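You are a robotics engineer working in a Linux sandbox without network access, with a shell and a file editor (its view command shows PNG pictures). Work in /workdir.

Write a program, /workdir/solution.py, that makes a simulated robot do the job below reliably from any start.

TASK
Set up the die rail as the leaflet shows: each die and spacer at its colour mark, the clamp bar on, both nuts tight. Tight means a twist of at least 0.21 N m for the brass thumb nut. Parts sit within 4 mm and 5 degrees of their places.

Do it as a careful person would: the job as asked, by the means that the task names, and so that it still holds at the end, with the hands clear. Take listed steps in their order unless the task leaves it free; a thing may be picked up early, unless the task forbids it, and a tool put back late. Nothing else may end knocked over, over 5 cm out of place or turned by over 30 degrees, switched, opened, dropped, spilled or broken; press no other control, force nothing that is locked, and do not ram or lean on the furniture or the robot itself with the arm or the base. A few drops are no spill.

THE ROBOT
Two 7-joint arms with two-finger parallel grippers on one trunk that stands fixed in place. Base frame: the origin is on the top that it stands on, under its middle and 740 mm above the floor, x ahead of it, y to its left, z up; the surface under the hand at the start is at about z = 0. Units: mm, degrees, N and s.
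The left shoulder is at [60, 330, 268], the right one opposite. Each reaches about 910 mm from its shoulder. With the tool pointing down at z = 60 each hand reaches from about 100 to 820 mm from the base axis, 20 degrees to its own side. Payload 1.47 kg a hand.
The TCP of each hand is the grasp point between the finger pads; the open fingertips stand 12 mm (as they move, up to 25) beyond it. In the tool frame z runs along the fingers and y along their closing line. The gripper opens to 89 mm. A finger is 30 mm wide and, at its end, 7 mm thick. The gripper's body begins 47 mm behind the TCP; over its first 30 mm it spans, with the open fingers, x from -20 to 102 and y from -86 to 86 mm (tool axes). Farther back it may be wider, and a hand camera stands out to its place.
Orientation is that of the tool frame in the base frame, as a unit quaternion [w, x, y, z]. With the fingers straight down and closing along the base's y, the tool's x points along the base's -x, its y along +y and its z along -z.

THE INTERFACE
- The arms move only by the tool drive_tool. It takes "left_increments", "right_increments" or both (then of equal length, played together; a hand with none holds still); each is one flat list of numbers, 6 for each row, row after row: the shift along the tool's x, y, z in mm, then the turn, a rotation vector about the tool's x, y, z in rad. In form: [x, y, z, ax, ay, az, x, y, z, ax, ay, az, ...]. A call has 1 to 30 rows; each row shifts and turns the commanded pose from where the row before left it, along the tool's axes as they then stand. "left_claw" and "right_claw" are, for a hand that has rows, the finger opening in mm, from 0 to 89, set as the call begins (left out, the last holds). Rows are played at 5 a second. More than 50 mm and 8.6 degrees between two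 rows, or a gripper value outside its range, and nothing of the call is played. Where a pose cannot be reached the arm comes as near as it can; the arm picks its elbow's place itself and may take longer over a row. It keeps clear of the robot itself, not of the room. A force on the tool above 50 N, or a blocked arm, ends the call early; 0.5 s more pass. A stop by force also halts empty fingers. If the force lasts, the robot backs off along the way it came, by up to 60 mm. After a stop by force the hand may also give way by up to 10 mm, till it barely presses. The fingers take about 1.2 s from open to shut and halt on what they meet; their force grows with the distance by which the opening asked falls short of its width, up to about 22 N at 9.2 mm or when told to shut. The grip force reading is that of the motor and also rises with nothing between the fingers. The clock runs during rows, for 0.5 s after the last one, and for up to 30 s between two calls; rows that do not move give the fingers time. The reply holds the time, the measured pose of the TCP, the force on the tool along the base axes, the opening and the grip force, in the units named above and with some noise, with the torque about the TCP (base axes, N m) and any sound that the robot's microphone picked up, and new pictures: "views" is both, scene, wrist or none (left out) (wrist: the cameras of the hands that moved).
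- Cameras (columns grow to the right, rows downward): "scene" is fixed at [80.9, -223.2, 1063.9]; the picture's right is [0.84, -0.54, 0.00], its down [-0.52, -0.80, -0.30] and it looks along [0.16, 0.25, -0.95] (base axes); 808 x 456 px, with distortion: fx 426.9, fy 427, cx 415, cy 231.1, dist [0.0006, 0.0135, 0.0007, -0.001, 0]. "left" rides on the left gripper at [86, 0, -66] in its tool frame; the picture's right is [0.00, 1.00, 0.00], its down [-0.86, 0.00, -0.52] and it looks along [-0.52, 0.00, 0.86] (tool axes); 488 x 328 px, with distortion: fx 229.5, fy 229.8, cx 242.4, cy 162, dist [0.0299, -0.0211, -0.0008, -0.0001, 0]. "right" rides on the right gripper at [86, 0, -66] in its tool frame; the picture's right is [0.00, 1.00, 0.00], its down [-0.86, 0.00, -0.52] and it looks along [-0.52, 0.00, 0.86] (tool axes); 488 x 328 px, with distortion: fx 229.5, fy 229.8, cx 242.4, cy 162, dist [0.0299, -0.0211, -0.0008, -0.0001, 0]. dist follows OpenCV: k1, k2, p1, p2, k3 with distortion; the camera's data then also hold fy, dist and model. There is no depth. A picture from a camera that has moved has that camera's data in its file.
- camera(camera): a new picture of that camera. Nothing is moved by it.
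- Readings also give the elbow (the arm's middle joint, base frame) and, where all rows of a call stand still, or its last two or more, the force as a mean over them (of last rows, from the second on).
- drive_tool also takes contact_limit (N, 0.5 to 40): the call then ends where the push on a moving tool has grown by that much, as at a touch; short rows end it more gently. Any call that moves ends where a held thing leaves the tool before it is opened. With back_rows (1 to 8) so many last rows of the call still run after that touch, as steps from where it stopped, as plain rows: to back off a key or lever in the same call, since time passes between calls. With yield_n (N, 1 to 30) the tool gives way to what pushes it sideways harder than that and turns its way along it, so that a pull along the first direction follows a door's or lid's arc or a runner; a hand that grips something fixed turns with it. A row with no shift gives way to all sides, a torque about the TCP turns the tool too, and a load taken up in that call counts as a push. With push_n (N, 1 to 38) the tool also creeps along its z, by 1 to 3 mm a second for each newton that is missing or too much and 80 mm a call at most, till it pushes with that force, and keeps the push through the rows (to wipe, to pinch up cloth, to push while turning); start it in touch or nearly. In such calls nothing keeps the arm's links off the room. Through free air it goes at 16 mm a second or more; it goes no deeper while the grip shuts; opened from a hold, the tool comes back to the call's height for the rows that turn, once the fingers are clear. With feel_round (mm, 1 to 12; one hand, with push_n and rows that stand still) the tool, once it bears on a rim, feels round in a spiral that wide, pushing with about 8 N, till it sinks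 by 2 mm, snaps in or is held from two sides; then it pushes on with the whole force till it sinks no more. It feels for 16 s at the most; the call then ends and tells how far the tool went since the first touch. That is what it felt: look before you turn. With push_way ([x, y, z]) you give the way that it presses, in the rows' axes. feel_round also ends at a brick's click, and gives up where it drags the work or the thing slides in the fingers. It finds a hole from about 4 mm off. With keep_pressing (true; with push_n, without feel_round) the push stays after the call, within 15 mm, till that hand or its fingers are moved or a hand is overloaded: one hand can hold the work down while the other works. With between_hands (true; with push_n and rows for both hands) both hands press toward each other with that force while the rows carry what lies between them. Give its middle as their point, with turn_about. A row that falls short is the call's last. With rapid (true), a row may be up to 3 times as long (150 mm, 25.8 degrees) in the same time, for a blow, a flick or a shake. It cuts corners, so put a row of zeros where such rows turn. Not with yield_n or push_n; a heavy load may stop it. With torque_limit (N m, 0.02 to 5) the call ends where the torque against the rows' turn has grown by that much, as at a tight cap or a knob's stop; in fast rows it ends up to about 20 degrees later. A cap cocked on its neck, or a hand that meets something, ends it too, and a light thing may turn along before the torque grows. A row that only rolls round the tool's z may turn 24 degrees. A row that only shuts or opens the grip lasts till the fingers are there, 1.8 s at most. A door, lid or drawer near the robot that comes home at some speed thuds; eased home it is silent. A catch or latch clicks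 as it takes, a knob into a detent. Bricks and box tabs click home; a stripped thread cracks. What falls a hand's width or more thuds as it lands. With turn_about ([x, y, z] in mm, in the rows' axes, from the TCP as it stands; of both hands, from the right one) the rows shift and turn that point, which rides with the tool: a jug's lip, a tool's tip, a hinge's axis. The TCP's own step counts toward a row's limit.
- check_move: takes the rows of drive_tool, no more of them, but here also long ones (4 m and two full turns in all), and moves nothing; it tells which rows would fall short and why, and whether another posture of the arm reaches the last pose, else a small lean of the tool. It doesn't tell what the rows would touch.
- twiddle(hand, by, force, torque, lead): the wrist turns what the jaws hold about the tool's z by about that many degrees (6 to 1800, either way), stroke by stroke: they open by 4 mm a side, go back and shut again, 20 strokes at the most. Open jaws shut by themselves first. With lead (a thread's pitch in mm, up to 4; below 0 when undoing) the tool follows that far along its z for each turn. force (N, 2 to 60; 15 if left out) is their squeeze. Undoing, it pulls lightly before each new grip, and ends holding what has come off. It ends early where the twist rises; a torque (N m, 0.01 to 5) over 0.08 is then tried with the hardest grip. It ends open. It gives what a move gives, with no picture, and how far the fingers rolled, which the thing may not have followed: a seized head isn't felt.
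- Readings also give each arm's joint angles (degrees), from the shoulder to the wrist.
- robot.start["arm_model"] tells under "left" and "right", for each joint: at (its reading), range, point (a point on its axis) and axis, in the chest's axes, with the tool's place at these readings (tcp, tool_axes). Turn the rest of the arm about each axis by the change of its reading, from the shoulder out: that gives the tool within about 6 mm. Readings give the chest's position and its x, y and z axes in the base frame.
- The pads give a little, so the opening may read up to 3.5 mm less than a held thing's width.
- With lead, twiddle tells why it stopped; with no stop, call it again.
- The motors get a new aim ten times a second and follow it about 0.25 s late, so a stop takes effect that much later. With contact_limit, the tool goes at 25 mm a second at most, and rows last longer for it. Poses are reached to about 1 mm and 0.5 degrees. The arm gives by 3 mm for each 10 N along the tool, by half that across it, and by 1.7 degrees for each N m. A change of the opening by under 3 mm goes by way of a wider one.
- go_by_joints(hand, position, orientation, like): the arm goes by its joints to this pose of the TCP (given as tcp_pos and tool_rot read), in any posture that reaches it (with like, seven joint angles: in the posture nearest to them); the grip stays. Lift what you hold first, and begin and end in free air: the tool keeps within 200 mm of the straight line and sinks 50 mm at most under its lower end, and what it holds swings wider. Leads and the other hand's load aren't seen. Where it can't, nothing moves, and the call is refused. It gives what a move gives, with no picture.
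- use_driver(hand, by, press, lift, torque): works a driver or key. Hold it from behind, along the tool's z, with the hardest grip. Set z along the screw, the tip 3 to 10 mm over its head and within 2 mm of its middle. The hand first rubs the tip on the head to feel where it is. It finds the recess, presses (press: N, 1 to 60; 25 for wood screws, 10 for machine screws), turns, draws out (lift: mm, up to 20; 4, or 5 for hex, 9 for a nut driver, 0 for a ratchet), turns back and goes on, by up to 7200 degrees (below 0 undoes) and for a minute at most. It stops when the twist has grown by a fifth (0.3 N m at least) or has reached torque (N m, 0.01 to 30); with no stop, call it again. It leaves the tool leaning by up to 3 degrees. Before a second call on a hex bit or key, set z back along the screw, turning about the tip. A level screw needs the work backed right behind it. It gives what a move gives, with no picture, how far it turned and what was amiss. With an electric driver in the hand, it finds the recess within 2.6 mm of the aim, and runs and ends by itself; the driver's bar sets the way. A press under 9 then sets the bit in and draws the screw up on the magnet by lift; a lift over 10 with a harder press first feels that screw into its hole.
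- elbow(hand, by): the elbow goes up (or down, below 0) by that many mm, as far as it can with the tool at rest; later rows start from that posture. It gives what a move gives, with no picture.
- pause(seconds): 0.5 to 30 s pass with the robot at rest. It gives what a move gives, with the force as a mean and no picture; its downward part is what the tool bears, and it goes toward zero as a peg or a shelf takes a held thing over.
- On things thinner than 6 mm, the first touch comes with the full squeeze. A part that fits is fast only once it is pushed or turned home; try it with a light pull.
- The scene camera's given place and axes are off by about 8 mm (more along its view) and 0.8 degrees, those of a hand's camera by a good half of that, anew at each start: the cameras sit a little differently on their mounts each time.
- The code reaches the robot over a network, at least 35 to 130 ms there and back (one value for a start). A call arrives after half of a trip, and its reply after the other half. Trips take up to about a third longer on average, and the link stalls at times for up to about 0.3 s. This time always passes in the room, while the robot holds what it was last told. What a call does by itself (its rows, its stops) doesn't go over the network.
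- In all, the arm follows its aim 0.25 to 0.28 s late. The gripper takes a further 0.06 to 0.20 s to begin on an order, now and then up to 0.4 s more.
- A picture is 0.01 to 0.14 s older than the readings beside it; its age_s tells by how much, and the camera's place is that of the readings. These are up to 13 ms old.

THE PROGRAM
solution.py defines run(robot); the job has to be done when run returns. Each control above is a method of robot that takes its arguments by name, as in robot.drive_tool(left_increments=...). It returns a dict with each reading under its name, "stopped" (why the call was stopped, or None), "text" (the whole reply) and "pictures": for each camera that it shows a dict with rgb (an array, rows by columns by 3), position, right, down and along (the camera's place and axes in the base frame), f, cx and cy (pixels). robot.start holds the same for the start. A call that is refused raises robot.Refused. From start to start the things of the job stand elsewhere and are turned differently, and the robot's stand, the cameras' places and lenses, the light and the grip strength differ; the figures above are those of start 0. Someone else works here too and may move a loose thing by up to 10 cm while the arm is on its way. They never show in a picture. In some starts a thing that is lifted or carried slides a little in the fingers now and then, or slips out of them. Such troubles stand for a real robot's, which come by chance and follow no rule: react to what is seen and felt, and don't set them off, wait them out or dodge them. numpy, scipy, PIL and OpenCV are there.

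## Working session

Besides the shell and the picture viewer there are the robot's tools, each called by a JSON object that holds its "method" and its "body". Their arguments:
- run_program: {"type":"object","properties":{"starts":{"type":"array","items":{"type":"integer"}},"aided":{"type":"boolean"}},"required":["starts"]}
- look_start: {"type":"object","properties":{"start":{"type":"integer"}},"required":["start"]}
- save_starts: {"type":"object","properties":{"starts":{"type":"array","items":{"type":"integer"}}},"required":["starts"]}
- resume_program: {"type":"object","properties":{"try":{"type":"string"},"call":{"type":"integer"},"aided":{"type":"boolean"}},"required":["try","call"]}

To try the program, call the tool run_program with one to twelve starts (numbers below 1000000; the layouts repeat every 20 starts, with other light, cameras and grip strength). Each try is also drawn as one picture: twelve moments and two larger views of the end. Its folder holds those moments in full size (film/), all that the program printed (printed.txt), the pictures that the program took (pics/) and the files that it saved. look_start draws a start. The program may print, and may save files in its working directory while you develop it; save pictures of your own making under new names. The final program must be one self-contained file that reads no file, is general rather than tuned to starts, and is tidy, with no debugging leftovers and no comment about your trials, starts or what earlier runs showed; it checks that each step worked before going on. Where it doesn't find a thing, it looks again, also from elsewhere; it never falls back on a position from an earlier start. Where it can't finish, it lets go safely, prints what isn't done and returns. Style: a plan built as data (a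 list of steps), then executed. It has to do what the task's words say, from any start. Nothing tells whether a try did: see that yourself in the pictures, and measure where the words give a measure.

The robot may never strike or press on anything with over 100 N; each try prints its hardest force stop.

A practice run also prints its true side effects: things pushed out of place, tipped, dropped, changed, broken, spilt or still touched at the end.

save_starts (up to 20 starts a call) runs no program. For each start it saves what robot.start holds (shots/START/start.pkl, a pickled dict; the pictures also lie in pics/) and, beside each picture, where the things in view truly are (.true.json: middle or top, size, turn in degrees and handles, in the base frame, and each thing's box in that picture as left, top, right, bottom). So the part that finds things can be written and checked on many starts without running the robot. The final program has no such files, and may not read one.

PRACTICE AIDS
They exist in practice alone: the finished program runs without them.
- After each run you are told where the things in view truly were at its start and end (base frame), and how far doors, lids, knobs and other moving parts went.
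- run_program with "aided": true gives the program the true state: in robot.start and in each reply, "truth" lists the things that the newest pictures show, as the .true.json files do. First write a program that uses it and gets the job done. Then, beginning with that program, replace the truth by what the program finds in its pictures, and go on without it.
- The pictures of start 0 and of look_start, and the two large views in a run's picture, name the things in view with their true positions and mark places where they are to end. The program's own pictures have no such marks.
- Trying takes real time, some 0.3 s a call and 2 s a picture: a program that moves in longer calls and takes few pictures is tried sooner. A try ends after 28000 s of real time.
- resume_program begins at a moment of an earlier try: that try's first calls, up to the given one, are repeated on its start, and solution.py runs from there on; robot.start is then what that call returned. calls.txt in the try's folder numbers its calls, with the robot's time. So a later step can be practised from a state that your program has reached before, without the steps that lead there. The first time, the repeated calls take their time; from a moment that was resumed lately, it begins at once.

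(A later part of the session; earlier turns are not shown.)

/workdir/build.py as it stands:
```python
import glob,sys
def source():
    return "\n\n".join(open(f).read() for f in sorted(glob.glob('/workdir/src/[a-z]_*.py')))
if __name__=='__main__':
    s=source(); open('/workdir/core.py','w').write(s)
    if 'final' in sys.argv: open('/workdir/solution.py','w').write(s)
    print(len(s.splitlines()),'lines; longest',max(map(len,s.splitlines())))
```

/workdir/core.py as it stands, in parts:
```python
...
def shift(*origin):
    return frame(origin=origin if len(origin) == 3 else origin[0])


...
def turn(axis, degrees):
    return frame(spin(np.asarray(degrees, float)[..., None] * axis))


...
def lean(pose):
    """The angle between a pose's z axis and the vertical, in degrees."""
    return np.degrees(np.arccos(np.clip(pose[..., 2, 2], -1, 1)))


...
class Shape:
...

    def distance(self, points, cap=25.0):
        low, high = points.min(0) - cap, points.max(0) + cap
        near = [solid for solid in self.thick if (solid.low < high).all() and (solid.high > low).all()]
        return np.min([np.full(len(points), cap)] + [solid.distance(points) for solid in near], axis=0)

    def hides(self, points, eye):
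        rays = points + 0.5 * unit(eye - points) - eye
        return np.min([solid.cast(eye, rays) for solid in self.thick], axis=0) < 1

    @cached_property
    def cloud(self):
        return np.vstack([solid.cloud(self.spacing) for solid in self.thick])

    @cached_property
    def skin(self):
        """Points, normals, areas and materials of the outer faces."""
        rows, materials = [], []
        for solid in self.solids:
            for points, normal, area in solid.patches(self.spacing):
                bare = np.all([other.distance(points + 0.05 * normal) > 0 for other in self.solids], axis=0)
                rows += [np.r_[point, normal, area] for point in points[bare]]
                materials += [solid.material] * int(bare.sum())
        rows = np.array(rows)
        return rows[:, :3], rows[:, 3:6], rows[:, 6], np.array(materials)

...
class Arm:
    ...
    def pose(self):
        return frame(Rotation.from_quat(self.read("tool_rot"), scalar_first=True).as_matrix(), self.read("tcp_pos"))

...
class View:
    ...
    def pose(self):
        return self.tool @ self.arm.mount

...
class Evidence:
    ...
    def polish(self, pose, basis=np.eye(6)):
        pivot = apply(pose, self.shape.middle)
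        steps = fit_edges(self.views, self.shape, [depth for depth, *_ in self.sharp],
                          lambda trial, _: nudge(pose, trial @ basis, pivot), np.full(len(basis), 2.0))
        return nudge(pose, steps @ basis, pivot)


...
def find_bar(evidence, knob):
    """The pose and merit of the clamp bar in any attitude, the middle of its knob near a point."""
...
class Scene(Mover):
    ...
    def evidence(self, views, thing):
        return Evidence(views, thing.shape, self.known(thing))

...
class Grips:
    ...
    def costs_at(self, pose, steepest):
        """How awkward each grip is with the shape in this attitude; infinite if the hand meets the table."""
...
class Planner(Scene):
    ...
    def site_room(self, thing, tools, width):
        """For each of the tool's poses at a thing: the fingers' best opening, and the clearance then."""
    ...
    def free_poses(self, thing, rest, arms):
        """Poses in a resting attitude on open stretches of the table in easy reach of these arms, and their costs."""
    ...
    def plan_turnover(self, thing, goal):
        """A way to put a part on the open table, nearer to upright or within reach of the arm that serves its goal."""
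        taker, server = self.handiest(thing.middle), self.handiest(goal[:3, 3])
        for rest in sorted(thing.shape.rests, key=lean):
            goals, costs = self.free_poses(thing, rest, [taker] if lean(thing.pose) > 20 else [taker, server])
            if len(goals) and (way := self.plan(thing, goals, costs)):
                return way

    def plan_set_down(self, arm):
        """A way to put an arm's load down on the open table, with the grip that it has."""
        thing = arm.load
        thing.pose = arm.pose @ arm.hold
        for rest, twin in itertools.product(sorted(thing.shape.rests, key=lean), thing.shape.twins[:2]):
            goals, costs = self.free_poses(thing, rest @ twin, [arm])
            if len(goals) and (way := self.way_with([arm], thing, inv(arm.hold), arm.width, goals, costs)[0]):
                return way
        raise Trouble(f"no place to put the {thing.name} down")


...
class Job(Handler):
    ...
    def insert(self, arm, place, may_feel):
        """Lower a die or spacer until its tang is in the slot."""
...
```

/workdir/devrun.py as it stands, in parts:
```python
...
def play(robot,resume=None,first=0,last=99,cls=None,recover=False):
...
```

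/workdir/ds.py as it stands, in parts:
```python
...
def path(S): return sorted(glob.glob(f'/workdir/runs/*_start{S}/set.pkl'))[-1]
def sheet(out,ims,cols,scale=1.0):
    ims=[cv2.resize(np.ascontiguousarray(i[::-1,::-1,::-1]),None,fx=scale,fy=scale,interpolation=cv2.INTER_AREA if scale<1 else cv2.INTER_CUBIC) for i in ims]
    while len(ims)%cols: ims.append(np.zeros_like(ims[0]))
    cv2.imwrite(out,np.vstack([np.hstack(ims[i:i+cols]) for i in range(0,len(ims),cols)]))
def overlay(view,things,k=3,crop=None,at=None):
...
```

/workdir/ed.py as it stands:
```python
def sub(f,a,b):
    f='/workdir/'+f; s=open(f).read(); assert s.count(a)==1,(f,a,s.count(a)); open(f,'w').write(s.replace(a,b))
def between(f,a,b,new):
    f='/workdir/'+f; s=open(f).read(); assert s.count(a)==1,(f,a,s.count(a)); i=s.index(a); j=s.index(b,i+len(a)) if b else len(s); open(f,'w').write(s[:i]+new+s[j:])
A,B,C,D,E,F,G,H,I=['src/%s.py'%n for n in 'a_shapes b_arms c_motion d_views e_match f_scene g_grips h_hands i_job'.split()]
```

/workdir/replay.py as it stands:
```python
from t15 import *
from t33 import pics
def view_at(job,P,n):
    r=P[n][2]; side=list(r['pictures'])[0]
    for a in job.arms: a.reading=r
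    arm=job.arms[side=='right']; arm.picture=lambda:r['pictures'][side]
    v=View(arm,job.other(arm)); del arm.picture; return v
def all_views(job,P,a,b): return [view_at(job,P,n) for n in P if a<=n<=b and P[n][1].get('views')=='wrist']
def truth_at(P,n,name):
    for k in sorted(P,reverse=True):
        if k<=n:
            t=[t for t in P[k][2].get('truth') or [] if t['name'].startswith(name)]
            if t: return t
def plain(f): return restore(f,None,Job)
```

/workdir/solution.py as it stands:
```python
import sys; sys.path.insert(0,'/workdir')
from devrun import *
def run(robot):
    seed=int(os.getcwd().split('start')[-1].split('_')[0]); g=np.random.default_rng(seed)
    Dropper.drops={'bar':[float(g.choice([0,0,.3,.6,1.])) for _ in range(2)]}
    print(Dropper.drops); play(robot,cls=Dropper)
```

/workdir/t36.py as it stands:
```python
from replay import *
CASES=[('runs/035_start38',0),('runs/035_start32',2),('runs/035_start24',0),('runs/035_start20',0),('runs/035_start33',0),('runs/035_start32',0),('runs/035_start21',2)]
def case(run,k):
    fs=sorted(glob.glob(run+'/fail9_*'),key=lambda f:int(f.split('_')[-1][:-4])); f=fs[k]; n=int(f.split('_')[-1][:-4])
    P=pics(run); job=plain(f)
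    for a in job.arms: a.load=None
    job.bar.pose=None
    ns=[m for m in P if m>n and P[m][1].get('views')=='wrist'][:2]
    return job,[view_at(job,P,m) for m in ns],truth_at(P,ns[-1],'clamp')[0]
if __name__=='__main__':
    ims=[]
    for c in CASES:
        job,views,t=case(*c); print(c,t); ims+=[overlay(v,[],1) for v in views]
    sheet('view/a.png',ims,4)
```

```bash
cd /workdir; for s in 42 61 71 72 66 67; do echo "== $s"; sed -n '/STEP lay_bar/,$p' runs/037_start$s/log.txt | grep -E "IDENT|TAKE|TROUBLE|REFUSED|SLID|GONE|DRIFT|OFFSET" | cut -c1-215 | head -14; grep -c SECOND runs/037_start$s/log.txt; done
```

```text
== 42
TAKE clamp bar at [418.4 114.5  35.7] yaw -92.6 lean 0.0 | err [-0.6  0.5 -0.3] dyaw 0.4 tilt 0 left c3.6 w17 open[33 24] lean 0>0 g[-0.  -5.  10.5] goal [299.7   89.91  32.  ]
SLID rot [-0.   -0.   -0.23] shift [ 0. -0.  0.] clamp bar at [417.8 113.7 113. ] yaw -92.4 lean 0.3 | err [-0.2 -0.3 -0. ] dyaw 0.6 tilt 0
TROUBLE the clamp bar slipped out of the fingers ['lay_bar', 'fetch', 'carry', 'carry', 'hover', 'travel']
IDENT [418. 114.  38.] clamp bar -> ['clamp bar at [418.6 114.1  35.7] yaw 87.4 lean 0.0 | err [-0.4  0.1 -0.3] dyaw 0.4 tilt 0']
TAKE clamp bar at [418.6 114.1  35.7] yaw 87.4 lean 0.0 | err [-0.4  0.1 -0.3] dyaw 0.4 tilt 0 right c4.1 w17 open[33 24] lean 0>0 g[ 0.   5.  10.5] goal [299.7   89.91  32.  ]
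SLID rot [-0.   -0.   -0.13] shift [ 0. -0. -0.] clamp bar at [417.5 113.4 113.8] yaw 87.4 lean 0.3 | err [-0.5  0.4 -0.2] dyaw 0.4 tilt 0
TROUBLE the clamp bar slipped out of the fingers ['lay_bar', 'fetch', 'carry', 'carry', 'hover', 'travel']
IDENT [442. 105.  34.] clamp bar -> ['clamp bar at [441.6 105.6  29.9] yaw 94.4 lean 3.3 | err [-0.4 -0.4 -1.1] dyaw 0.4 tilt 3']
TAKE clamp bar at [441.6 105.6  29.9] yaw 94.4 lean 3.3 | err [-0.4 -0.4 -1.1] dyaw 0.4 tilt 3 right c5.3 w17 open[33 24] lean 3>0 g[ 0.   5.  10.5] goal [299.7   89.91  32.  ]
SLID rot [-0.   -0.   -0.23] shift [-0.  0.  0.] clamp bar at [440.1 106.1 122.1] yaw 94.4 lean 3.2 | err [ 0.1  0.1 -1.9] dyaw 0.4 tilt 3
SLID rot [ 0.    0.   -0.07] shift [-0.  0.  0.] clamp bar at [299.9  89.7 113.7] yaw 90.2 lean 0.2 | err [-0.1 -0.3 -1.3] dyaw -0.8 tilt 1
OFFSET 0.0 clamp bar at [299.7  89.9  53.5] yaw 90.0 lean 0.0 | err [-0.3 -1.1 -0.5] dyaw -0.0 tilt 0
TAKE thumb nut at [477.9 146.4  17.6] yaw 160.9 lean 0.0 | err [-0.1 -0.6  0.6] dyaw 73.9 tilt 0 right c2.6 w29 open[45 45] lean 0>0 g[ 0.  -0.   9.1] goal [299.81 276.91  50.  ]
OFFSET 0.0 thumb nut at [299.8 276.9  50. ] yaw 150.0 lean 0.0 | err [ 0.8 -0.1  0. ] dyaw 89.0 tilt 0
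0
== 61
TAKE clamp bar at [391.4  80.2  35.3] yaw -82.2 lean 0.0 | err [-0.6  0.2  0.3] dyaw -0.2 tilt 0 left c3.7 w17 open[33 24] lean 0>0 g[-0.  -5.  10.5] goal [299.67  40.16  32.  ]
SLID rot [ 0.    0.   -0.11] shift [ 0. -0. -0.] clamp bar at [391.9  80.  112.7] yaw -82.1 lean 0.1 | err [-0.1 -0.  -0.3] dyaw -0.1 tilt 0
TROUBLE the clamp bar slipped out of the fingers ['lay_bar', 'fetch', 'carry', 'carry', 'hover', 'travel']
IDENT [380.  63.  25.] clamp bar -> ['clamp bar at [381.   62.2  22.4] yaw 90.2 lean 0.0 | err [-0.  -0.8  0.4] dyaw 0.2 tilt 0']
TAKE clamp bar at [381.   62.2  22.4] yaw 90.2 lean 0.0 | err [-0.  -0.8  0.4] dyaw 0.2 tilt 0 right c4.3 w17 open[33 24] lean 0>0 g[ 0.   5.  10.5] goal [299.67  40.16  32.  ]
SLID rot [-0.    0.   -0.09] shift [-0. -0.  0.] clamp bar at [379.9  61.3 112.2] yaw 90.2 lean 0.1 | err [-0.1  0.3  0.2] dyaw 0.2 tilt 0
TROUBLE the clamp bar slipped out of the fingers ['lay_bar', 'fetch', 'carry', 'carry', 'hover', 'travel']
IDENT [379.  63.  26.] clamp bar -> ['clamp bar at [380.2  63.   21.1] yaw 90.2 lean 0.0 | err [ 0.2  0.  -0.9] dyaw 0.2 tilt 0']
TAKE clamp bar at [380.2  63.   21.1] yaw 90.2 lean 0.0 | err [ 0.2  0.  -0.9] dyaw 0.2 tilt 0 right c5.7 w17 open[28 24] lean 0>0 g[ 0.   5.  10.5] goal [299.67  40.16  32.  ]
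SLID rot [-0.   -0.   -0.66] shift [0. 0. 0.] clamp bar at [379.9  62.9 113.3] yaw 91.1 lean 0.1 | err [-0.1 -0.1 -0.7] dyaw 1.1 tilt 0
SLID rot [ 0.   -0.    0.66] shift [ 0. -0.  0.] clamp bar at [299.4  40.1 113.3] yaw 89.3 lean 0.3 | err [0.4 0.1 0.3] dyaw 0.3 tilt 0
OFFSET 0.0 clamp bar at [299.7  40.2  53.5] yaw 90.0 lean 0.0 | err [ 0.7  1.2 -0.5] dyaw 0.0 tilt 0
TAKE thumb nut at [472.7 166.9  11. ] yaw -70.7 lean 0.0 | err [-0.3 -0.1 -0. ] dyaw -44.7 tilt 0 right c2.5 w29 open[45 45] lean 0>0 g[-0.  -0.   9.1] goal [299.63 227.16  50.  ]
OFFSET 0.0 thumb nut at [299.6 227.2  50. ] yaw -60.0 lean 0.0 | err [0.6 0.2 0. ] dyaw -17.0 tilt 0
0
== 71
TAKE clamp bar at [ 409.9 -209.6   35.2] yaw -90.0 lean 0.0 | err [-0.1  0.4 -0.8] dyaw 0.0 tilt 0 left c3.8 w17 open[33 24] lean 0>0 g[-0.  -5.  10.5] goal [ 299.57 -209.58   32.  ]
SLID rot [ 0.   -0.    0.48] shift [0. 0. 0.] clamp bar at [ 409.4 -211.6  113.9] yaw -90.1 lean 0.1 | err [-0.6  0.4 -0.1] dyaw -0.1 tilt 0
TROUBLE the clamp bar slipped out of the fingers ['lay_bar', 'fetch', 'carry', 'carry', 'hover', 'travel']
IDENT [ 289. -215.   55.] clamp bar -> ['clamp bar at [ 289.8 -209.2   65.9] yaw 90.8 lean 21.3 | err [-0.2  0.8 -0.1] dyaw -0.2 tilt 22']
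TAKE clamp bar at [ 289.8 -209.2   65.9] yaw 90.8 lean 21.3 | err [-0.2  0.8 -0.1] dyaw -0.2 tilt 22 left c6.4 w17 open[33 33] lean 6>15 g[ 0.  12.5 13.5] goal [470. 260.   0.]
SLID rot [-0.53  0.    1.97] shift [ 0. -0.  0.] clamp bar at [ 290.  -208.4  116.7] yaw 89.1 lean 21.1 | err [1.  0.6 0.7] dyaw -1.9 tilt 21
TROUBLE the clamp bar slipped out of the fingers ['lay_bar', 'fetch', 'put_on_table', 'carry', 'carry', 'hover', 'travel']
IDENT [450.  97.  43.] clamp bar -> ['clamp bar at [450.7  97.3  41.6] yaw 166.7 lean 0.0 | err [-0.3  0.3 -0.4] dyaw -0.3 tilt 0']
TAKE clamp bar at [450.7  97.3  41.6] yaw 166.7 lean 0.0 | err [-0.3  0.3 -0.4] dyaw -0.3 tilt 0 left c4.3 w17 open[33 24] lean 0>0 g[ 0.   5.  10.5] goal [ 299.57 -209.58   32.  ]
SLID rot [ 0. -0.  0.] shift [ 0.  0. -0.] clamp bar at [451.2  97.9 114.2] yaw 166.8 lean 0.1 | err [ 0.2 -0.1  0.2] dyaw -0.2 tilt 0
SLID rot [-0.    0.   -0.37] shift [-0.  0.  0.] clamp bar at [ 299.5 -209.3  113.2] yaw 90.3 lean 0.0 | err [ 0.5 -0.3  0.2] dyaw 0.3 tilt 0
OFFSET 0.0 clamp bar at [ 299.6 -209.6   53.5] yaw 90.0 lean 0.0 | err [ 0.6 -0.6 -0.5] dyaw 0.0 tilt 0
TAKE thumb nut at [ 468.1 -174.8   17.9] yaw -163.5 lean 0.0 | err [0.1 0.2 0.9] dyaw -73.5 tilt 0 right c2.4 w29 open[45 45] lean 0>0 g[ 0.  -0.   9.1] goal [299.53 -22.58  50.  ]
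OFFSET 0.0 thumb nut at [299.5 -22.6  50. ] yaw -120.0 lean 0.0 | err [0.5 0.4 0. ] dyaw -63.0 tilt 0
0
== 72
TAKE clamp bar at [427.  112.7  35.2] yaw -88.0 lean 0.0 | err [-0.  -0.3 -0.8] dyaw -0.0 tilt 0 left c3.6 w17 open[33 24] lean 0>0 g[-0.  -5.  10.5] goal [299.66  90.13  32.  ]
SLID rot [ 0.   -0.    0.01] shift [0. 0. 0.] clamp bar at [427.2 112.1 112.8] yaw -88.1 lean 0.0 | err [ 0.2  0.1 -0.2] dyaw -0.1 tilt 0
TROUBLE the clamp bar slipped out of the fingers ['lay_bar', 'fetch', 'carry', 'carry', 'hover', 'travel']
IDENT [299.  91.  55.] clamp bar -> ['clamp bar at [299.2  90.7  53. ] yaw 89.9 lean 0.0 | err [ 0.2  0.7 -1. ] dyaw -0.1 tilt 0']
TAKE clamp bar at [299.2  90.7  53. ] yaw 89.9 lean 0.0 | err [ 0.2  0.7 -1. ] dyaw -0.1 tilt 0 right c4.9 w17 open[24 24] lean 0>0 g[ 0.   5.  10.5] goal [299.66  90.13  32.  ]
SLID rot [-0.   0.  -0.2] shift [-0.  0.  0.] clamp bar at [298.8  90.4 112.7] yaw 90.1 lean 0.3 | err [-0.2  0.4 -0.3] dyaw 0.1 tilt 0
TROUBLE the clamp bar slipped out of the fingers ['lay_bar', 'fetch', 'carry', 'carry', 'hover', 'travel']
IDENT [298.  89.  56.] clamp bar -> ['clamp bar at [299.4  89.5  53.5] yaw 90.0 lean 0.0 | err [ 0.4  0.5 -0.5] dyaw -0.0 tilt 0']
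TAKE clamp bar at [299.4  89.5  53.5] yaw 90.0 lean 0.0 | err [ 0.4  0.5 -0.5] dyaw -0.0 tilt 0 left c7.2 w17 open[24 24] lean 0>0 g[ 0.   5.  16.5] goal [299.66  90.13  32.  ]
SLID rot [-0.   -0.   -0.25] shift [0. 0. 0.] clamp bar at [299.4  89.6 113.7] yaw 90.4 lean 0.3 | err [-0.6 -0.4 -0.3] dyaw 0.4 tilt 0
SLID rot [-0.   -0.   -0.16] shift [ 0.  0. -0.] clamp bar at [299.7  90.4 113.9] yaw 90.0 lean 0.2 | err [-0.3 -0.6 -1.1] dyaw -0.0 tilt 1
OFFSET 0.0 clamp bar at [299.7  90.1  53.5] yaw 90.0 lean 0.0 | err [ 0.7 -0.9 -0.5] dyaw -0.0 tilt 0
TAKE thumb nut at [375.1 264.9  10.9] yaw 113.5 lean 0.0 | err [ 0.1 -0.1 -0.1] dyaw -74.5 tilt 0 right c4.1 w29 open[36 45] lean 0>0 g[0.  0.  3.1] goal [299.76 277.13  50.  ]
OFFSET 0.0 thumb nut at [299.8 277.1  50. ] yaw 90.0 lean 0.0 | err [0.8 0.1 0. ] dyaw -48.0 tilt 0
0
== 66
TAKE clamp bar at [356.2  29.6  35.4] yaw -87.7 lean 0.0 | err [ 0.2 -0.4 -0.6] dyaw 0.3 tilt 0 left c3.7 w17 open[33 24] lean 0>0 g[-0.  -5.  10.5] goal [249.81  39.73  32.  ]
SLID rot [0.   0.   0.24] shift [-0. -0. -0.] clamp bar at [355.   30.1 112.7] yaw -87.8 lean 0.2 | err [ 0.   0.1 -0.3] dyaw 0.2 tilt 0
TROUBLE the clamp bar slipped out of the fingers ['lay_bar', 'fetch', 'carry', 'carry', 'hover', 'travel']
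IDENT [247.  40.  57.] clamp bar -> ['clamp bar at [249.1  39.7  53.5] yaw 89.9 lean 0.0 | err [ 0.1 -0.3 -0.5] dyaw -0.1 tilt 0']
TAKE clamp bar at [249.1  39.7  53.5] yaw 89.9 lean 0.0 | err [ 0.1 -0.3 -0.5] dyaw -0.1 tilt 0 right c4.7 w17 open[28 24] lean 0>0 g[ 0.   5.  10.5] goal [249.81  39.73  32.  ]
SLID rot [ 0.   -0.    0.16] shift [ 0.  0. -0.] clamp bar at [249.   39.5 114. ] yaw 90.1 lean 0.1 | err [ 0.  -0.5 -1. ] dyaw 0.1 tilt 0
TROUBLE the clamp bar slipped out of the fingers ['lay_bar', 'fetch', 'carry', 'carry', 'hover', 'travel']
IDENT [248.  40.  58.] clamp bar -> ['clamp bar at [249.5  40.1  53.2] yaw 89.8 lean 0.0 | err [ 0.5 -0.9 -0.8] dyaw -0.2 tilt 0']
TAKE clamp bar at [249.5  40.1  53.2] yaw 89.8 lean 0.0 | err [ 0.5 -0.9 -0.8] dyaw -0.2 tilt 0 right c7.0 w17 open[24 24] lean 0>0 g[ 0.   5.  16.5] goal [249.81  39.73  32.  ]
SLID rot [-0.   -0.    0.06] shift [0. 0. 0.] clamp bar at [250.3  40.9 113.4] yaw 89.7 lean 0.3 | err [ 0.3 -0.1 -0.6] dyaw -0.3 tilt 0
SLID rot [-0.   -0.   -0.13] shift [ 0. -0. -0.] clamp bar at [249.8  40.  114. ] yaw 89.8 lean 0.3 | err [0.8 0.  0. ] dyaw -0.2 tilt 0
OFFSET 0.0 clamp bar at [249.8  39.7  53.5] yaw 90.0 lean 0.0 | err [-0.2 -1.3 -0.5] dyaw 0.0 tilt 0
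TAKE thumb nut at [406.4 -20.9  17.3] yaw -129.3 lean 0.0 | err [0.4 0.1 0.3] dyaw -74.3 tilt 0 right c2.7 w29 open[45 45] lean 0>0 g[ 0.  -0.   9.1] goal [249.74 226.73  50.  ]
OFFSET 0.0 thumb nut at [249.7 226.7  50. ] yaw -90.0 lean 0.0 | err [ 0.7 -0.3  0. ] dyaw -45.0 tilt 0
0
== 67
TAKE clamp bar at [418.6  -1.5  35.4] yaw -93.0 lean 0.0 | err [-0.4  0.5 -0.6] dyaw 0.0 tilt 0 left c3.7 w17 open[33 24] lean 0>0 g[-0.  -5.  10.5] goal [299.54  -9.9   32.  ]
SLID rot [-0.  -0.  -0.1] shift [-0.  0.  0.] clamp bar at [419.1  -0.3 113.4] yaw -92.8 lean 0.0 | err [-0.9 -0.3  0.4] dyaw 0.2 tilt 0
TROUBLE the clamp bar slipped out of the fingers ['lay_bar', 'fetch', 'carry', 'carry', 'hover', 'travel']
IDENT [405.  -6.  17.] clamp bar -> ['clamp bar at [409.6  -5.7  19. ] yaw 89.4 lean 116.0 | err [-0.4  0.3  1. ] dyaw 0.4 tilt 117']
TROUBLE no grip on the clamp bar ['lay_bar', 'fetch']
IDENT [405.  -6.  17.] clamp bar -> ['clamp bar at [409.8  -5.8  17.9] yaw 89.3 lean 116.3 | err [-0.2  0.2 -0.1] dyaw 0.3 tilt 117']
TROUBLE no grip on the clamp bar ['lay_bar', 'fetch']
IDENT [405.  -6.  17.] clamp bar -> ['clamp bar at [409.8  -5.8  18.4] yaw 89.3 lean 116.4 | err [-0.2  0.2  0.4] dyaw 0.3 tilt 117']
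TROUBLE no grip on the clamp bar ['lay_bar', 'fetch']
IDENT [405.  -6.  17.] clamp bar -> ['clamp bar at [409.7  -5.7  18.8] yaw 89.3 lean 116.1 | err [-0.3  0.3  0.8] dyaw 0.3 tilt 117']
TROUBLE no grip on the clamp bar ['lay_bar', 'fetch']
IDENT [405.  -6.  16.] clamp bar -> ['clamp bar at [409.8  -5.6  18.7] yaw 89.3 lean 116.4 | err [-0.2  0.4  0.7] dyaw 0.3 tilt 117']
TROUBLE no grip on the clamp bar ['lay_bar', 'fetch']
IDENT [405.  -6.  17.] clamp bar -> ['clamp bar at [409.9  -5.8  17.9] yaw 89.3 lean 116.3 | err [-0.1  0.2 -0.1] dyaw 0.3 tilt 117']
0
```

```bash
cd /workdir; cat t13.py | head -30; cat > t38.py <<'E'
from t36 import *
def cases():
    for c in CASES[:3]+[('runs/037_start67',0)]:
        job,views,t=case(*c)
        k=np.array(t['centre'],float)
        ev=job.evidence(views,job.bar); p,_=find_bar(ev,k); job.bar.pose=ev.polish(p)
        for a in job.arms:
            a.may_reach=lambda g:True
            a.reading=dict(a.reading); a.reading[a.side+'_joint angles']=a.rest_joints; a.reading[a.side+'_grip_width']=89
        yield c,job,views
if __name__=='__main__':
    ims=[]
    for c,job,views in cases():
        ims+=[overlay(v,[job.bar],1) for v in views]
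        g=grips_of(BAR); cost=g.costs+g.costs_at(job.bar.pose,STEEPEST); ok=np.flatnonzero(np.isfinite(cost))
        rooms=np.array([job.site_room(job.bar,(job.bar.pose@g.poses[i])[None],g.widths[i])[1][0] for i in ok])
        print(c,'lean',lean(job.bar.pose).round(),'grips',len(ok),'roomy',(rooms>=1.5).sum(),'max room',rooms.max(initial=-9).round(1))
        for i,r in sorted(zip(ok,rooms),key=lambda x:-x[1])[:3]: print('   ',g.widths[i],'lean',(180-lean(job.bar.pose@g.poses[i])).round(),'rel',(180-lean(g.poses[i])).round(),r.round(1),g.poses[i][:3,3].round(1))
        t0=time.time(); w=job.plan_turnover(job.bar,job.rail.pose@shift(0,STUD_Y,WALL))
        print('  way',w and (w.arm.side,round(w.cost,1),w.width,180-lean(job.bar.pose@w.grip),180-lean(w.goal@w.grip),lean(w.goal),w.goal[:3,3]),'t %.1f'%(time.time()-t0))
    sheet('view/a.png',ims,4)
E
export OMP_NUM_THREADS=1 OPENBLAS_NUM_THREADS=1; python3 t38.py
```

```text
from t10 import *
import fake,os
Arm.may_reach=lambda s,g:True
def scene(S,cls=Planner):
    views,truth,known=world(S); sc=cls(fake.Fake(S)); sc.table.shape,sc.table.pose=known[0].shape,np.eye(4); sc.rail.pose=known[2].pose
    if S in(9,12): [k for k in known if k.shape is LEAFLET][0].pose=dict(pickle.load(open(f'tmp/surv{S}.pkl','rb')))['leaflet']
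    f=f'tmp/parts{S}.pkl'
    if not os.path.exists(f):
        out=[]
        for t in truth:
            if shape_of(t['name']) in SH.values():
                vs=[v for v in views if isinstance(v.tag,dict) and v.tag['name']==t['name'] and norm(np.subtract(v.tag['centre'],t['centre']))<15]
                ev=Evidence(vs,shape_of(t['name']),known); out.append((t['name'],ev.polish(find_attitude(ev,np.array(t['centre']))[0])))
        pickle.dump(out,open(f,'wb'))
    for k in known[3:]+[Thing(n,shape_of(n),p) for n,p in pickle.load(open(f,'rb'))]:
        [t for t in sc.missing() if t.shape is k.shape][0].pose=k.pose
    for a in sc.arms: a.reading=a.robot.put(a.side,a.rest_joints)
    return sc
def show(w):
    if not w: return 'NONE'
    return '%s c%.1f w%d open%s lean %d>%d g%s'%(w.arm.side[0],w.cost,w.width,np.array(w.openings),180-lean(w.thing.pose@w.grip),180-lean(w.goal@w.grip),(w.grip[:3,3]+w.grip[:3,2]*fingertip(w.width)).round(1))
def tryturn(sc,th,goal):
    try: return sc.plan_turnover(th,goal)
    except Trouble: return None
if __name__=='__main__':
  for S in map(int,sys.argv[1:]):
    sc=scene(S); print('start',S)
    jobs=[(die_shape(*ROW[i]),shift(MARKS[i]-1.2-.1*i,0,14),{'steepest':16}) for i in range(8)]+[(BAR,shift(0,STUD_Y,WALL),{'steepest':5})]+[(NUT,shift(s*STUD_X,STUD_Y,50),dict(steepest=5,centred=True)) for s in(-1,1)]
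    for shape,place,kw in jobs:
        goal=sc.rail.pose@place; th=min([t for t in sc.things if t.shape is shape and not t.fitted],key=lambda t:norm(t.middle-goal[:3,3])); t0=time.time(); txt=''
('runs/035_start38', 0) lean 91.0 grips 148 roomy 42 max room 5.5
    17 lean 1.0 rel 90.0 5.5 [ -0.  -23.   26.5]
    17 lean 1.0 rel 90.0 5.5 [ -0. -23.  29.]
    17 lean 1.0 rel 90.0 5.5 [ -0.  -23.   31.5]
  way ('left', np.float64(16.6), np.int64(17), np.float64(45.508684246689256), np.float64(45.00000000000111), np.float64(0.0), array([290., 620.,   0.])) t 0.9
('runs/035_start32', 2) lean 79.0 grips 172 roomy 72 max room 8.0
    17 lean 4.0 rel 75.0 8.0 [ 0.  24.5 30.6]
    17 lean 4.0 rel 75.0 8.0 [ 0.  23.8 33.1]
    17 lean 4.0 rel 75.0 8.0 [ 0.  23.2 35.5]
  way ('left', np.float64(15.4), np.int64(17), np.float64(19.44735530806517), np.float64(59.99999999999963), np.float64(0.0), array([540., 560.,   0.])) t 2.7
('runs/035_start24', 0) lean 137.0 grips 188 roomy 25 max room 7.7
    17 lean 62.0 rel 75.0 7.7 [ -0.  -24.5  30.6]
    17 lean 32.0 rel 105.0 7.7 [ -0.  -24.8  25.2]
    17 lean 32.0 rel 105.0 7.7 [ -0.  -24.8  25.2]
  way None t 0.1
('runs/037_start67', 0) lean 116.0 grips 49 roomy 22 max room 8.0
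    17 lean 11.0 rel 105.0 8.0 [ -0.  -24.2  22.8]
    17 lean 11.0 rel 105.0 8.0 [ -0.  -24.8  25.2]
    17 lean 11.0 rel 105.0 8.0 [ -0.  -24.8  25.2]
  way None t 0.1
```

View /workdir/view/a.png

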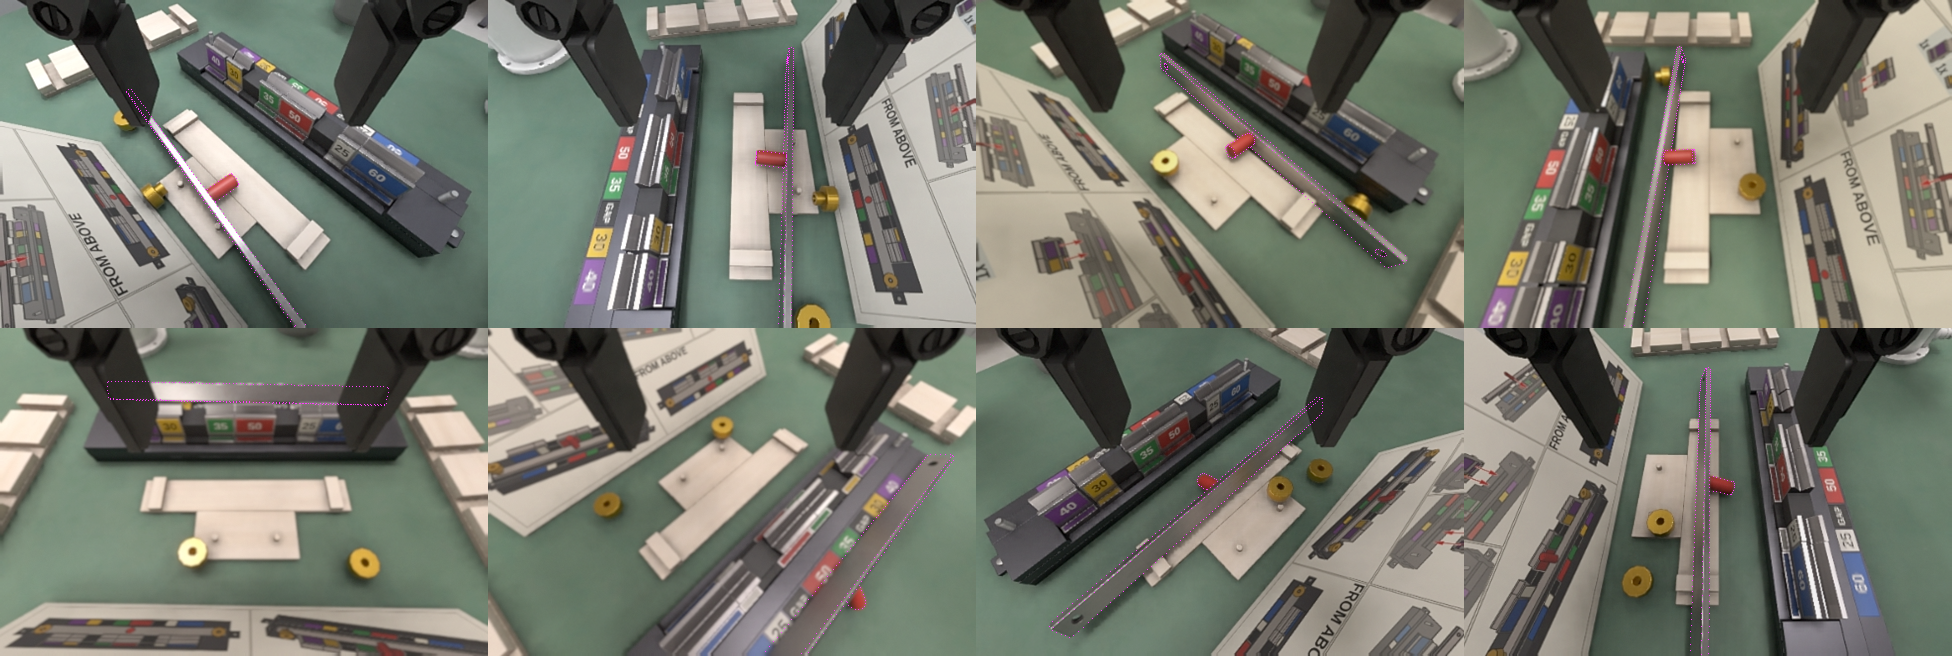

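```bash
cd /workdir; cat > e1.py <<'E'
from ed import *
sub(A,'''    def distance(self, points, cap=25.0):
        low, high''','''    @cached_property
    def stances(self):
        """The rests, most upright first; those that lean, to either side."""
        sides = turn(Z, [0, 180])
        return [rest @ side for rest in sorted(self.rests, key=lean) for side in sides[:1 + (1 < lean(rest) < 179)]]

    def distance(self, points, cap=25.0):
        low, high''')
sub(G,'''        for rest in sorted(thing.shape.rests, key=lean):
            goals, costs = self.free_poses(thing, rest, [taker]''','''        for rest in thing.shape.stances:
            goals, costs = self.free_poses(thing, rest, [taker]''')
sub(G,'''        for rest, twin in itertools.product(sorted(thing.shape.rests, key=lean), thing.shape.twins[:2]):
            goals, costs = self.free_poses(thing, rest @ twin, [arm])''','''        for rest in thing.shape.stances:
            goals, costs = self.free_poses(thing, rest, [arm])''')
E
python3 e1.py; python3 build.py; export OMP_NUM_THREADS=1 OPENBLAS_NUM_THREADS=1; python3 t38.py | grep -v "^    "; ls runs/037_start67/fail9* | head -3; ls runs/035_start24/fail9* runs/035_start38/fail9* | head -20
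```

```text
1836 lines; longest 120
('runs/035_start38', 0) lean 91.0 grips 148 roomy 42 max room 5.5
  way ('left', np.float64(16.6), np.int64(17), np.float64(45.508684246689256), np.float64(45.00000000000111), np.float64(0.0), array([290., 620.,   0.])) t 0.8
('runs/035_start32', 2) lean 79.0 grips 172 roomy 72 max room 8.0
  way ('left', np.float64(15.4), np.int64(17), np.float64(19.44735530806517), np.float64(59.99999999999963), np.float64(0.0), array([540., 560.,   0.])) t 2.9
('runs/035_start24', 0) lean 137.0 grips 188 roomy 25 max room 7.7
  way ('left', np.float64(7.2), np.int64(17), np.float64(31.975004538024336), np.float64(15.000000000016371), np.float64(89.99999999999872), array([490.75, 378.62,  12.  ])) t 2.4
('runs/037_start67', 0) lean 116.0 grips 49 roomy 22 max room 8.0
  way ('right', np.float64(6.0), np.int64(17), np.float64(11.128947486821431), np.float64(15.000000000016371), np.float64(89.99999999999872), array([ 460.75, -538.62,   12.  ])) t 1.9
runs/037_start67/fail9_468.pkl
runs/037_start67/fail9_484.pkl
runs/037_start67/fail9_493.pkl
runs/035_start24/fail9_489.pkl
runs/035_start24/fail9_527.pkl
runs/035_start24/fail9_586.pkl
runs/035_start24/fail9_618.pkl
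runs/035_start24/fail9_672.pkl
runs/035_start24/fail9_728.pkl
runs/035_start24/fail9_761.pkl
runs/035_start24/fail9_793.pkl
runs/035_start38/fail9_683.pkl
runs/035_start38/fail9_730.pkl
runs/035_start38/fail9_774.pkl
runs/035_start38/fail9_818.pkl
runs/035_start38/fail9_862.pkl
runs/035_start38/fail9_906.pkl
runs/035_start38/fail9_950.pkl
runs/035_start38/fail9_994.pkl
```

```bash
cd /workdir; cat > solution.py <<'E'
import sys; sys.path.insert(0,'/workdir')
from devrun import *
def run(robot):
    play(robot,'/workdir/runs/037_start67/fail9_484.pkl',9,10,recover=True)
E
sed -n 484,486p runs/037_start67/calls.txt
```

```text
484 872.3 s go_by_joints
485 874.8 s go_by_joints
486 875.6 s drive_tool
```

{"method": "resume_program", "body": {"try": "037_start67", "call": 484, "aided": true}}

```text
start 67: the program ran to its end; ended at 1063 s after 81 calls; force stops 0; side effects: none; picture: runs/038_start67/film.png
truly, at the start (base frame, mm): green-marked die middle [211.0, 179.0, 26.0], turned -54.0 degrees; gap spacer middle [262.0, 239.0, 15.0], turned -96.0 degrees; purple-marked die middle [331.0, 344.0, 36.0], turned -94.0 degrees; white-marked die middle [451.0, 260.0, 26.0], turned -112.0 degrees; yellow-marked die middle [100.0, -177.0, 26.0], turned -40.0 degrees; blue-marked die middle [300.0, -270.0, 20.0], turned 25.0 degrees; gap spacer middle [464.0, -347.0, 30.0], turned -85.0 degrees; red-marked die middle [416.0, -252.0, 26.0], turned -147.0 degrees; clamp bar middle [419.0, -2.0, 36.0], turned -93.0 degrees; brass thumb nut middle [491.0, 107.0, 11.0], turned -143.0 degrees; brass thumb nut middle [465.0, 45.0, 17.0], turned 64.0 degrees; die block middle [426.0, -350.0, 10.0], turned -85.0 degrees; leaflet middle [629.0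, -10.0, 133.0], turned -90.0 degrees; bar rest middle [448.0, -3.0, 8.0], turned -93.0 degrees; die block middle [294.0, 347.0, 10.0], turned -94.0 degrees
truly, at the end (base frame, mm): green-marked die middle [325.0, -41.0, 40.0], turned -90.0 degrees; gap spacer middle [325.0, -74.0, 34.0], turned -90.0 degrees; purple-marked die middle [325.0, -141.0, 40.0], turned -90.0 degrees; white-marked die middle [325.0, 69.0, 40.0], turned -90.0 degrees; yellow-marked die middle [325.0, -104.0, 40.0], turned -90.0 degrees; blue-marked die middle [325.0, 111.0, 40.0], turned 90.0 degrees; gap spacer middle [325.0, 41.0, 34.0], turned -90.0 degrees; red-marked die middle [325.0, 1.0, 40.0], turned -90.0 degrees; clamp bar middle [299.0, -11.0, 54.0], turned -90.0 degrees; brass thumb nut middle [491.0, 107.0, 11.0], turned -143.0 degrees; brass thumb nut middle [474.0, 47.0, 17.0], turned 43.0 degrees; bar rest middle [451.0, -3.0, 8.0], turned -92.0 degrees; leaflet middle [629.0, -10.0, 133.0], turned -90.0 degrees; die block middle [294.0, 347.0, 10.0], turned -95.0 degrees; die block middle [426.0, -350.0, 10.0], turned -85.0 degrees
done 219
```

```bash
cd /workdir; grep -E "IDENT|TAKE|TROUBLE|REFUSED|SLID|GONE|DRIFT|OFFSET|DOWN|held" runs/038_start67/log.txt | cut -c1-235; for s in 42 61 71 72 66 67; do grep -E "TAKE thumb|SECOND" runs/037_start$s/log.txt | cut -c1-200; done
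```

```text
IDENT [412. -21.  19.] clamp bar -> ['clamp bar at [416.6 -21.2  19.3] yaw 81.3 lean 101.0 | err [-0.4 -0.2  0.3] dyaw 0.3 tilt 102']
TAKE clamp bar at [416.6 -21.2  19.3] yaw 81.3 lean 101.0 | err [-0.4 -0.2  0.3] dyaw 0.3 tilt 102 right c5.8 w17 open[33 33] lean 4>15 g[-0.  -0.  29.3] goal [ 460.75 -538.62   12.  ]
SLID rot [ 1.58  0.   -0.42] shift [ 0.26 -0.    3.69] clamp bar at [416.4 -20.2 107. ] yaw 81.6 lean 100.9 | err [-0.6 -0.2 -4. ] dyaw -0.4 tilt 90
SLID rot [ 0.53 -7.   -0.11] shift [-1.82 -0.   -0.26] clamp bar at [ 449.1 -518.4  104.4] yaw 29.8 lean 83.1 | err [-0.9  2.6 -2.6] dyaw -0.2 tilt 79
DOWN -1.8 in rail [528.03 134.69  10.24]
IDENT [ 450. -520.   12.] clamp bar -> ['clamp bar at [ 450.  -520.6   11.6] yaw 29.9 lean 89.8 | err [-0.   0.4 -0.4] dyaw -0.1 tilt 90']
TAKE clamp bar at [ 450.  -520.6   11.6] yaw 29.9 lean 89.8 | err [-0.   0.4 -0.4] dyaw -0.1 tilt 90 right c12.5 w17 open[28 33] lean 44>45 g[-0.  -4.2 18.7] goal [ 450. -520.    0.]
SLID rot [-0.26  2.   -0.25] shift [-5.05 -0.    5.57] clamp bar at [ 451.3 -522.7   95.4] yaw 30.0 lean 91.9 | err [ 1.3 -1.7 -4.6] dyaw -0.0 tilt 42
SLID rot [-1.2   0.   -1.12] shift [1.98 0.   1.84] clamp bar at [ 449.5 -520.2  110.6] yaw 31.6 lean 0.3 | err [-2.5  4.8 -3.4] dyaw 2.6 tilt 33
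DOWN 0.5 in rail [509.38 125.38   0.46]
IDENT [ 450. -520.   22.] clamp bar -> ['clamp bar at [ 446.6 -512.5   21.7] yaw 27.3 lean 0.0 | err [ 0.6 -0.5 -0.3] dyaw 0.3 tilt 0']
TAKE clamp bar at [ 446.6 -512.5   21.7] yaw 27.3 lean 0.0 | err [ 0.6 -0.5 -0.3] dyaw 0.3 tilt 0 right c4.7 w17 open[33 24] lean 0>0 g[ 0.   5.  10.5] goal [299.54  -9.9   32.  ]
SLID rot [-0.   -0.   -0.07] shift [-0. -0. -0.] clamp bar at [ 445.4 -511.   113.6] yaw 27.3 lean 1.3 | err [0.4 0.  0.6] dyaw 0.3 tilt 0
SLID rot [-0.   -0.   -0.04] shift [0. 0. 0.] clamp bar at [298.7  -9.5 113.7] yaw 89.9 lean 0.1 | err [-0.3  0.5  0.7] dyaw -0.1 tilt 1
  561 t1056 [0.0+13.7] drive r right=[0.0, 0.0, 0.0, 0.0, 0.0, 0.0] push_n=10 push_way=[1.1063006271934275e-16, 1.0821233865222483e-18, 0.9999999999999778] feel_round=3 -> [294.7, -11.0, 67.0] F[0.5, 2.1, -4.4] w17.9 g28.2  stopped in 
OFFSET 0.0 clamp bar at [299.5  -9.9  53.5] yaw 90.0 lean 0.0 | err [ 0.5  1.1 -0.5] dyaw 0.0 tilt 0
TAKE thumb nut at [477.9 146.4  17.6] yaw 160.9 lean 0.0 | err [-0.1 -0.6  0.6] dyaw 73.9 tilt 0 right c2.6 w29 open[45 45] lean 0>0 g[ 0.  -0.   9.1] goal [299.81 276.91  50.  ]
TAKE thumb nut at [488.1  64.6  16.7] yaw 139.2 lean 0.0 | err [ 1.1  0.6 -0.3] dyaw -77.8 tilt 0 right c2.7 w29 open[45 45] lean 0>0 g[-0.   0.   9.1] goal [299.59 -97.09  50.  ]
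TAKE thumb nut at [472.7 166.9  11. ] yaw -70.7 lean 0.0 | err [-0.3 -0.1 -0. ] dyaw -44.7 tilt 0 right c2.5 w29 open[45 45] lean 0>0 g[-0.  -0.   9.1] goal [299.63 227.16  50.  ]
TAKE thumb nut at [476.7  23.2  17.4] yaw 131.3 lean 0.0 | err [-9.3  0.2  0.4] dyaw -15.7 tilt 0 left c2.7 w29 open[45 45] lean 0>0 g[0.  0.  9.1] goal [ 299.72 -146.84   50.  ]
TAKE thumb nut at [485.3  23.3  17.7] yaw 61.5 lean 0.0 | err [-0.7  0.3  0.7] dyaw -85.5 tilt 0 right c3.3 w29 open[45 45] lean 0>0 g[-0.  -0.   9.1] goal [ 299.72 -146.84   50.  ]
TAKE thumb nut at [ 468.1 -174.8   17.9] yaw -163.5 lean 0.0 | err [0.1 0.2 0.9] dyaw -73.5 tilt 0 right c2.4 w29 open[45 45] lean 0>0 g[ 0.  -0.   9.1] goal [299.53 -22.58  50.  ]
TAKE thumb nut at [ 486.4 -239.2   17.6] yaw -126.2 lean 0.0 | err [-0.6 -0.2  0.6] dyaw -71.2 tilt 0 right c3.8 w29 open[45 45] lean 0>0 g[-0.  -0.   9.1] goal [ 299.6  -396.58   50.  ]
TAKE thumb nut at [375.1 264.9  10.9] yaw 113.5 lean 0.0 | err [ 0.1 -0.1 -0.1] dyaw -74.5 tilt 0 right c4.1 w29 open[36 45] lean 0>0 g[0.  0.  3.1] goal [299.76 277.13  50.  ]
TAKE thumb nut at [499.1  80.4  16.6] yaw 106.4 lean 0.0 | err [ 0.1  0.4 -0.4] dyaw 41.4 tilt 0 left c2.8 w29 open[45 45] lean 0>0 g[-0.  -0.   9.1] goal [299.56 -96.87  50.  ]
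TAKE thumb nut at [406.4 -20.9  17.3] yaw -129.3 lean 0.0 | err [0.4 0.1 0.3] dyaw -74.3 tilt 0 right c2.7 w29 open[45 45] lean 0>0 g[ 0.  -0.   9.1] goal [249.74 226.73  50.  ]
TAKE thumb nut at [424.9 -74.9  10.6] yaw -173.7 lean 0.0 | err [-0.1  0.1 -0.4] dyaw -12.7 tilt 0 left c2.5 w29 open[45 45] lean 0>0 g[-0.   0.   9.1] goal [ 249.87 -147.27   50.  ]
```

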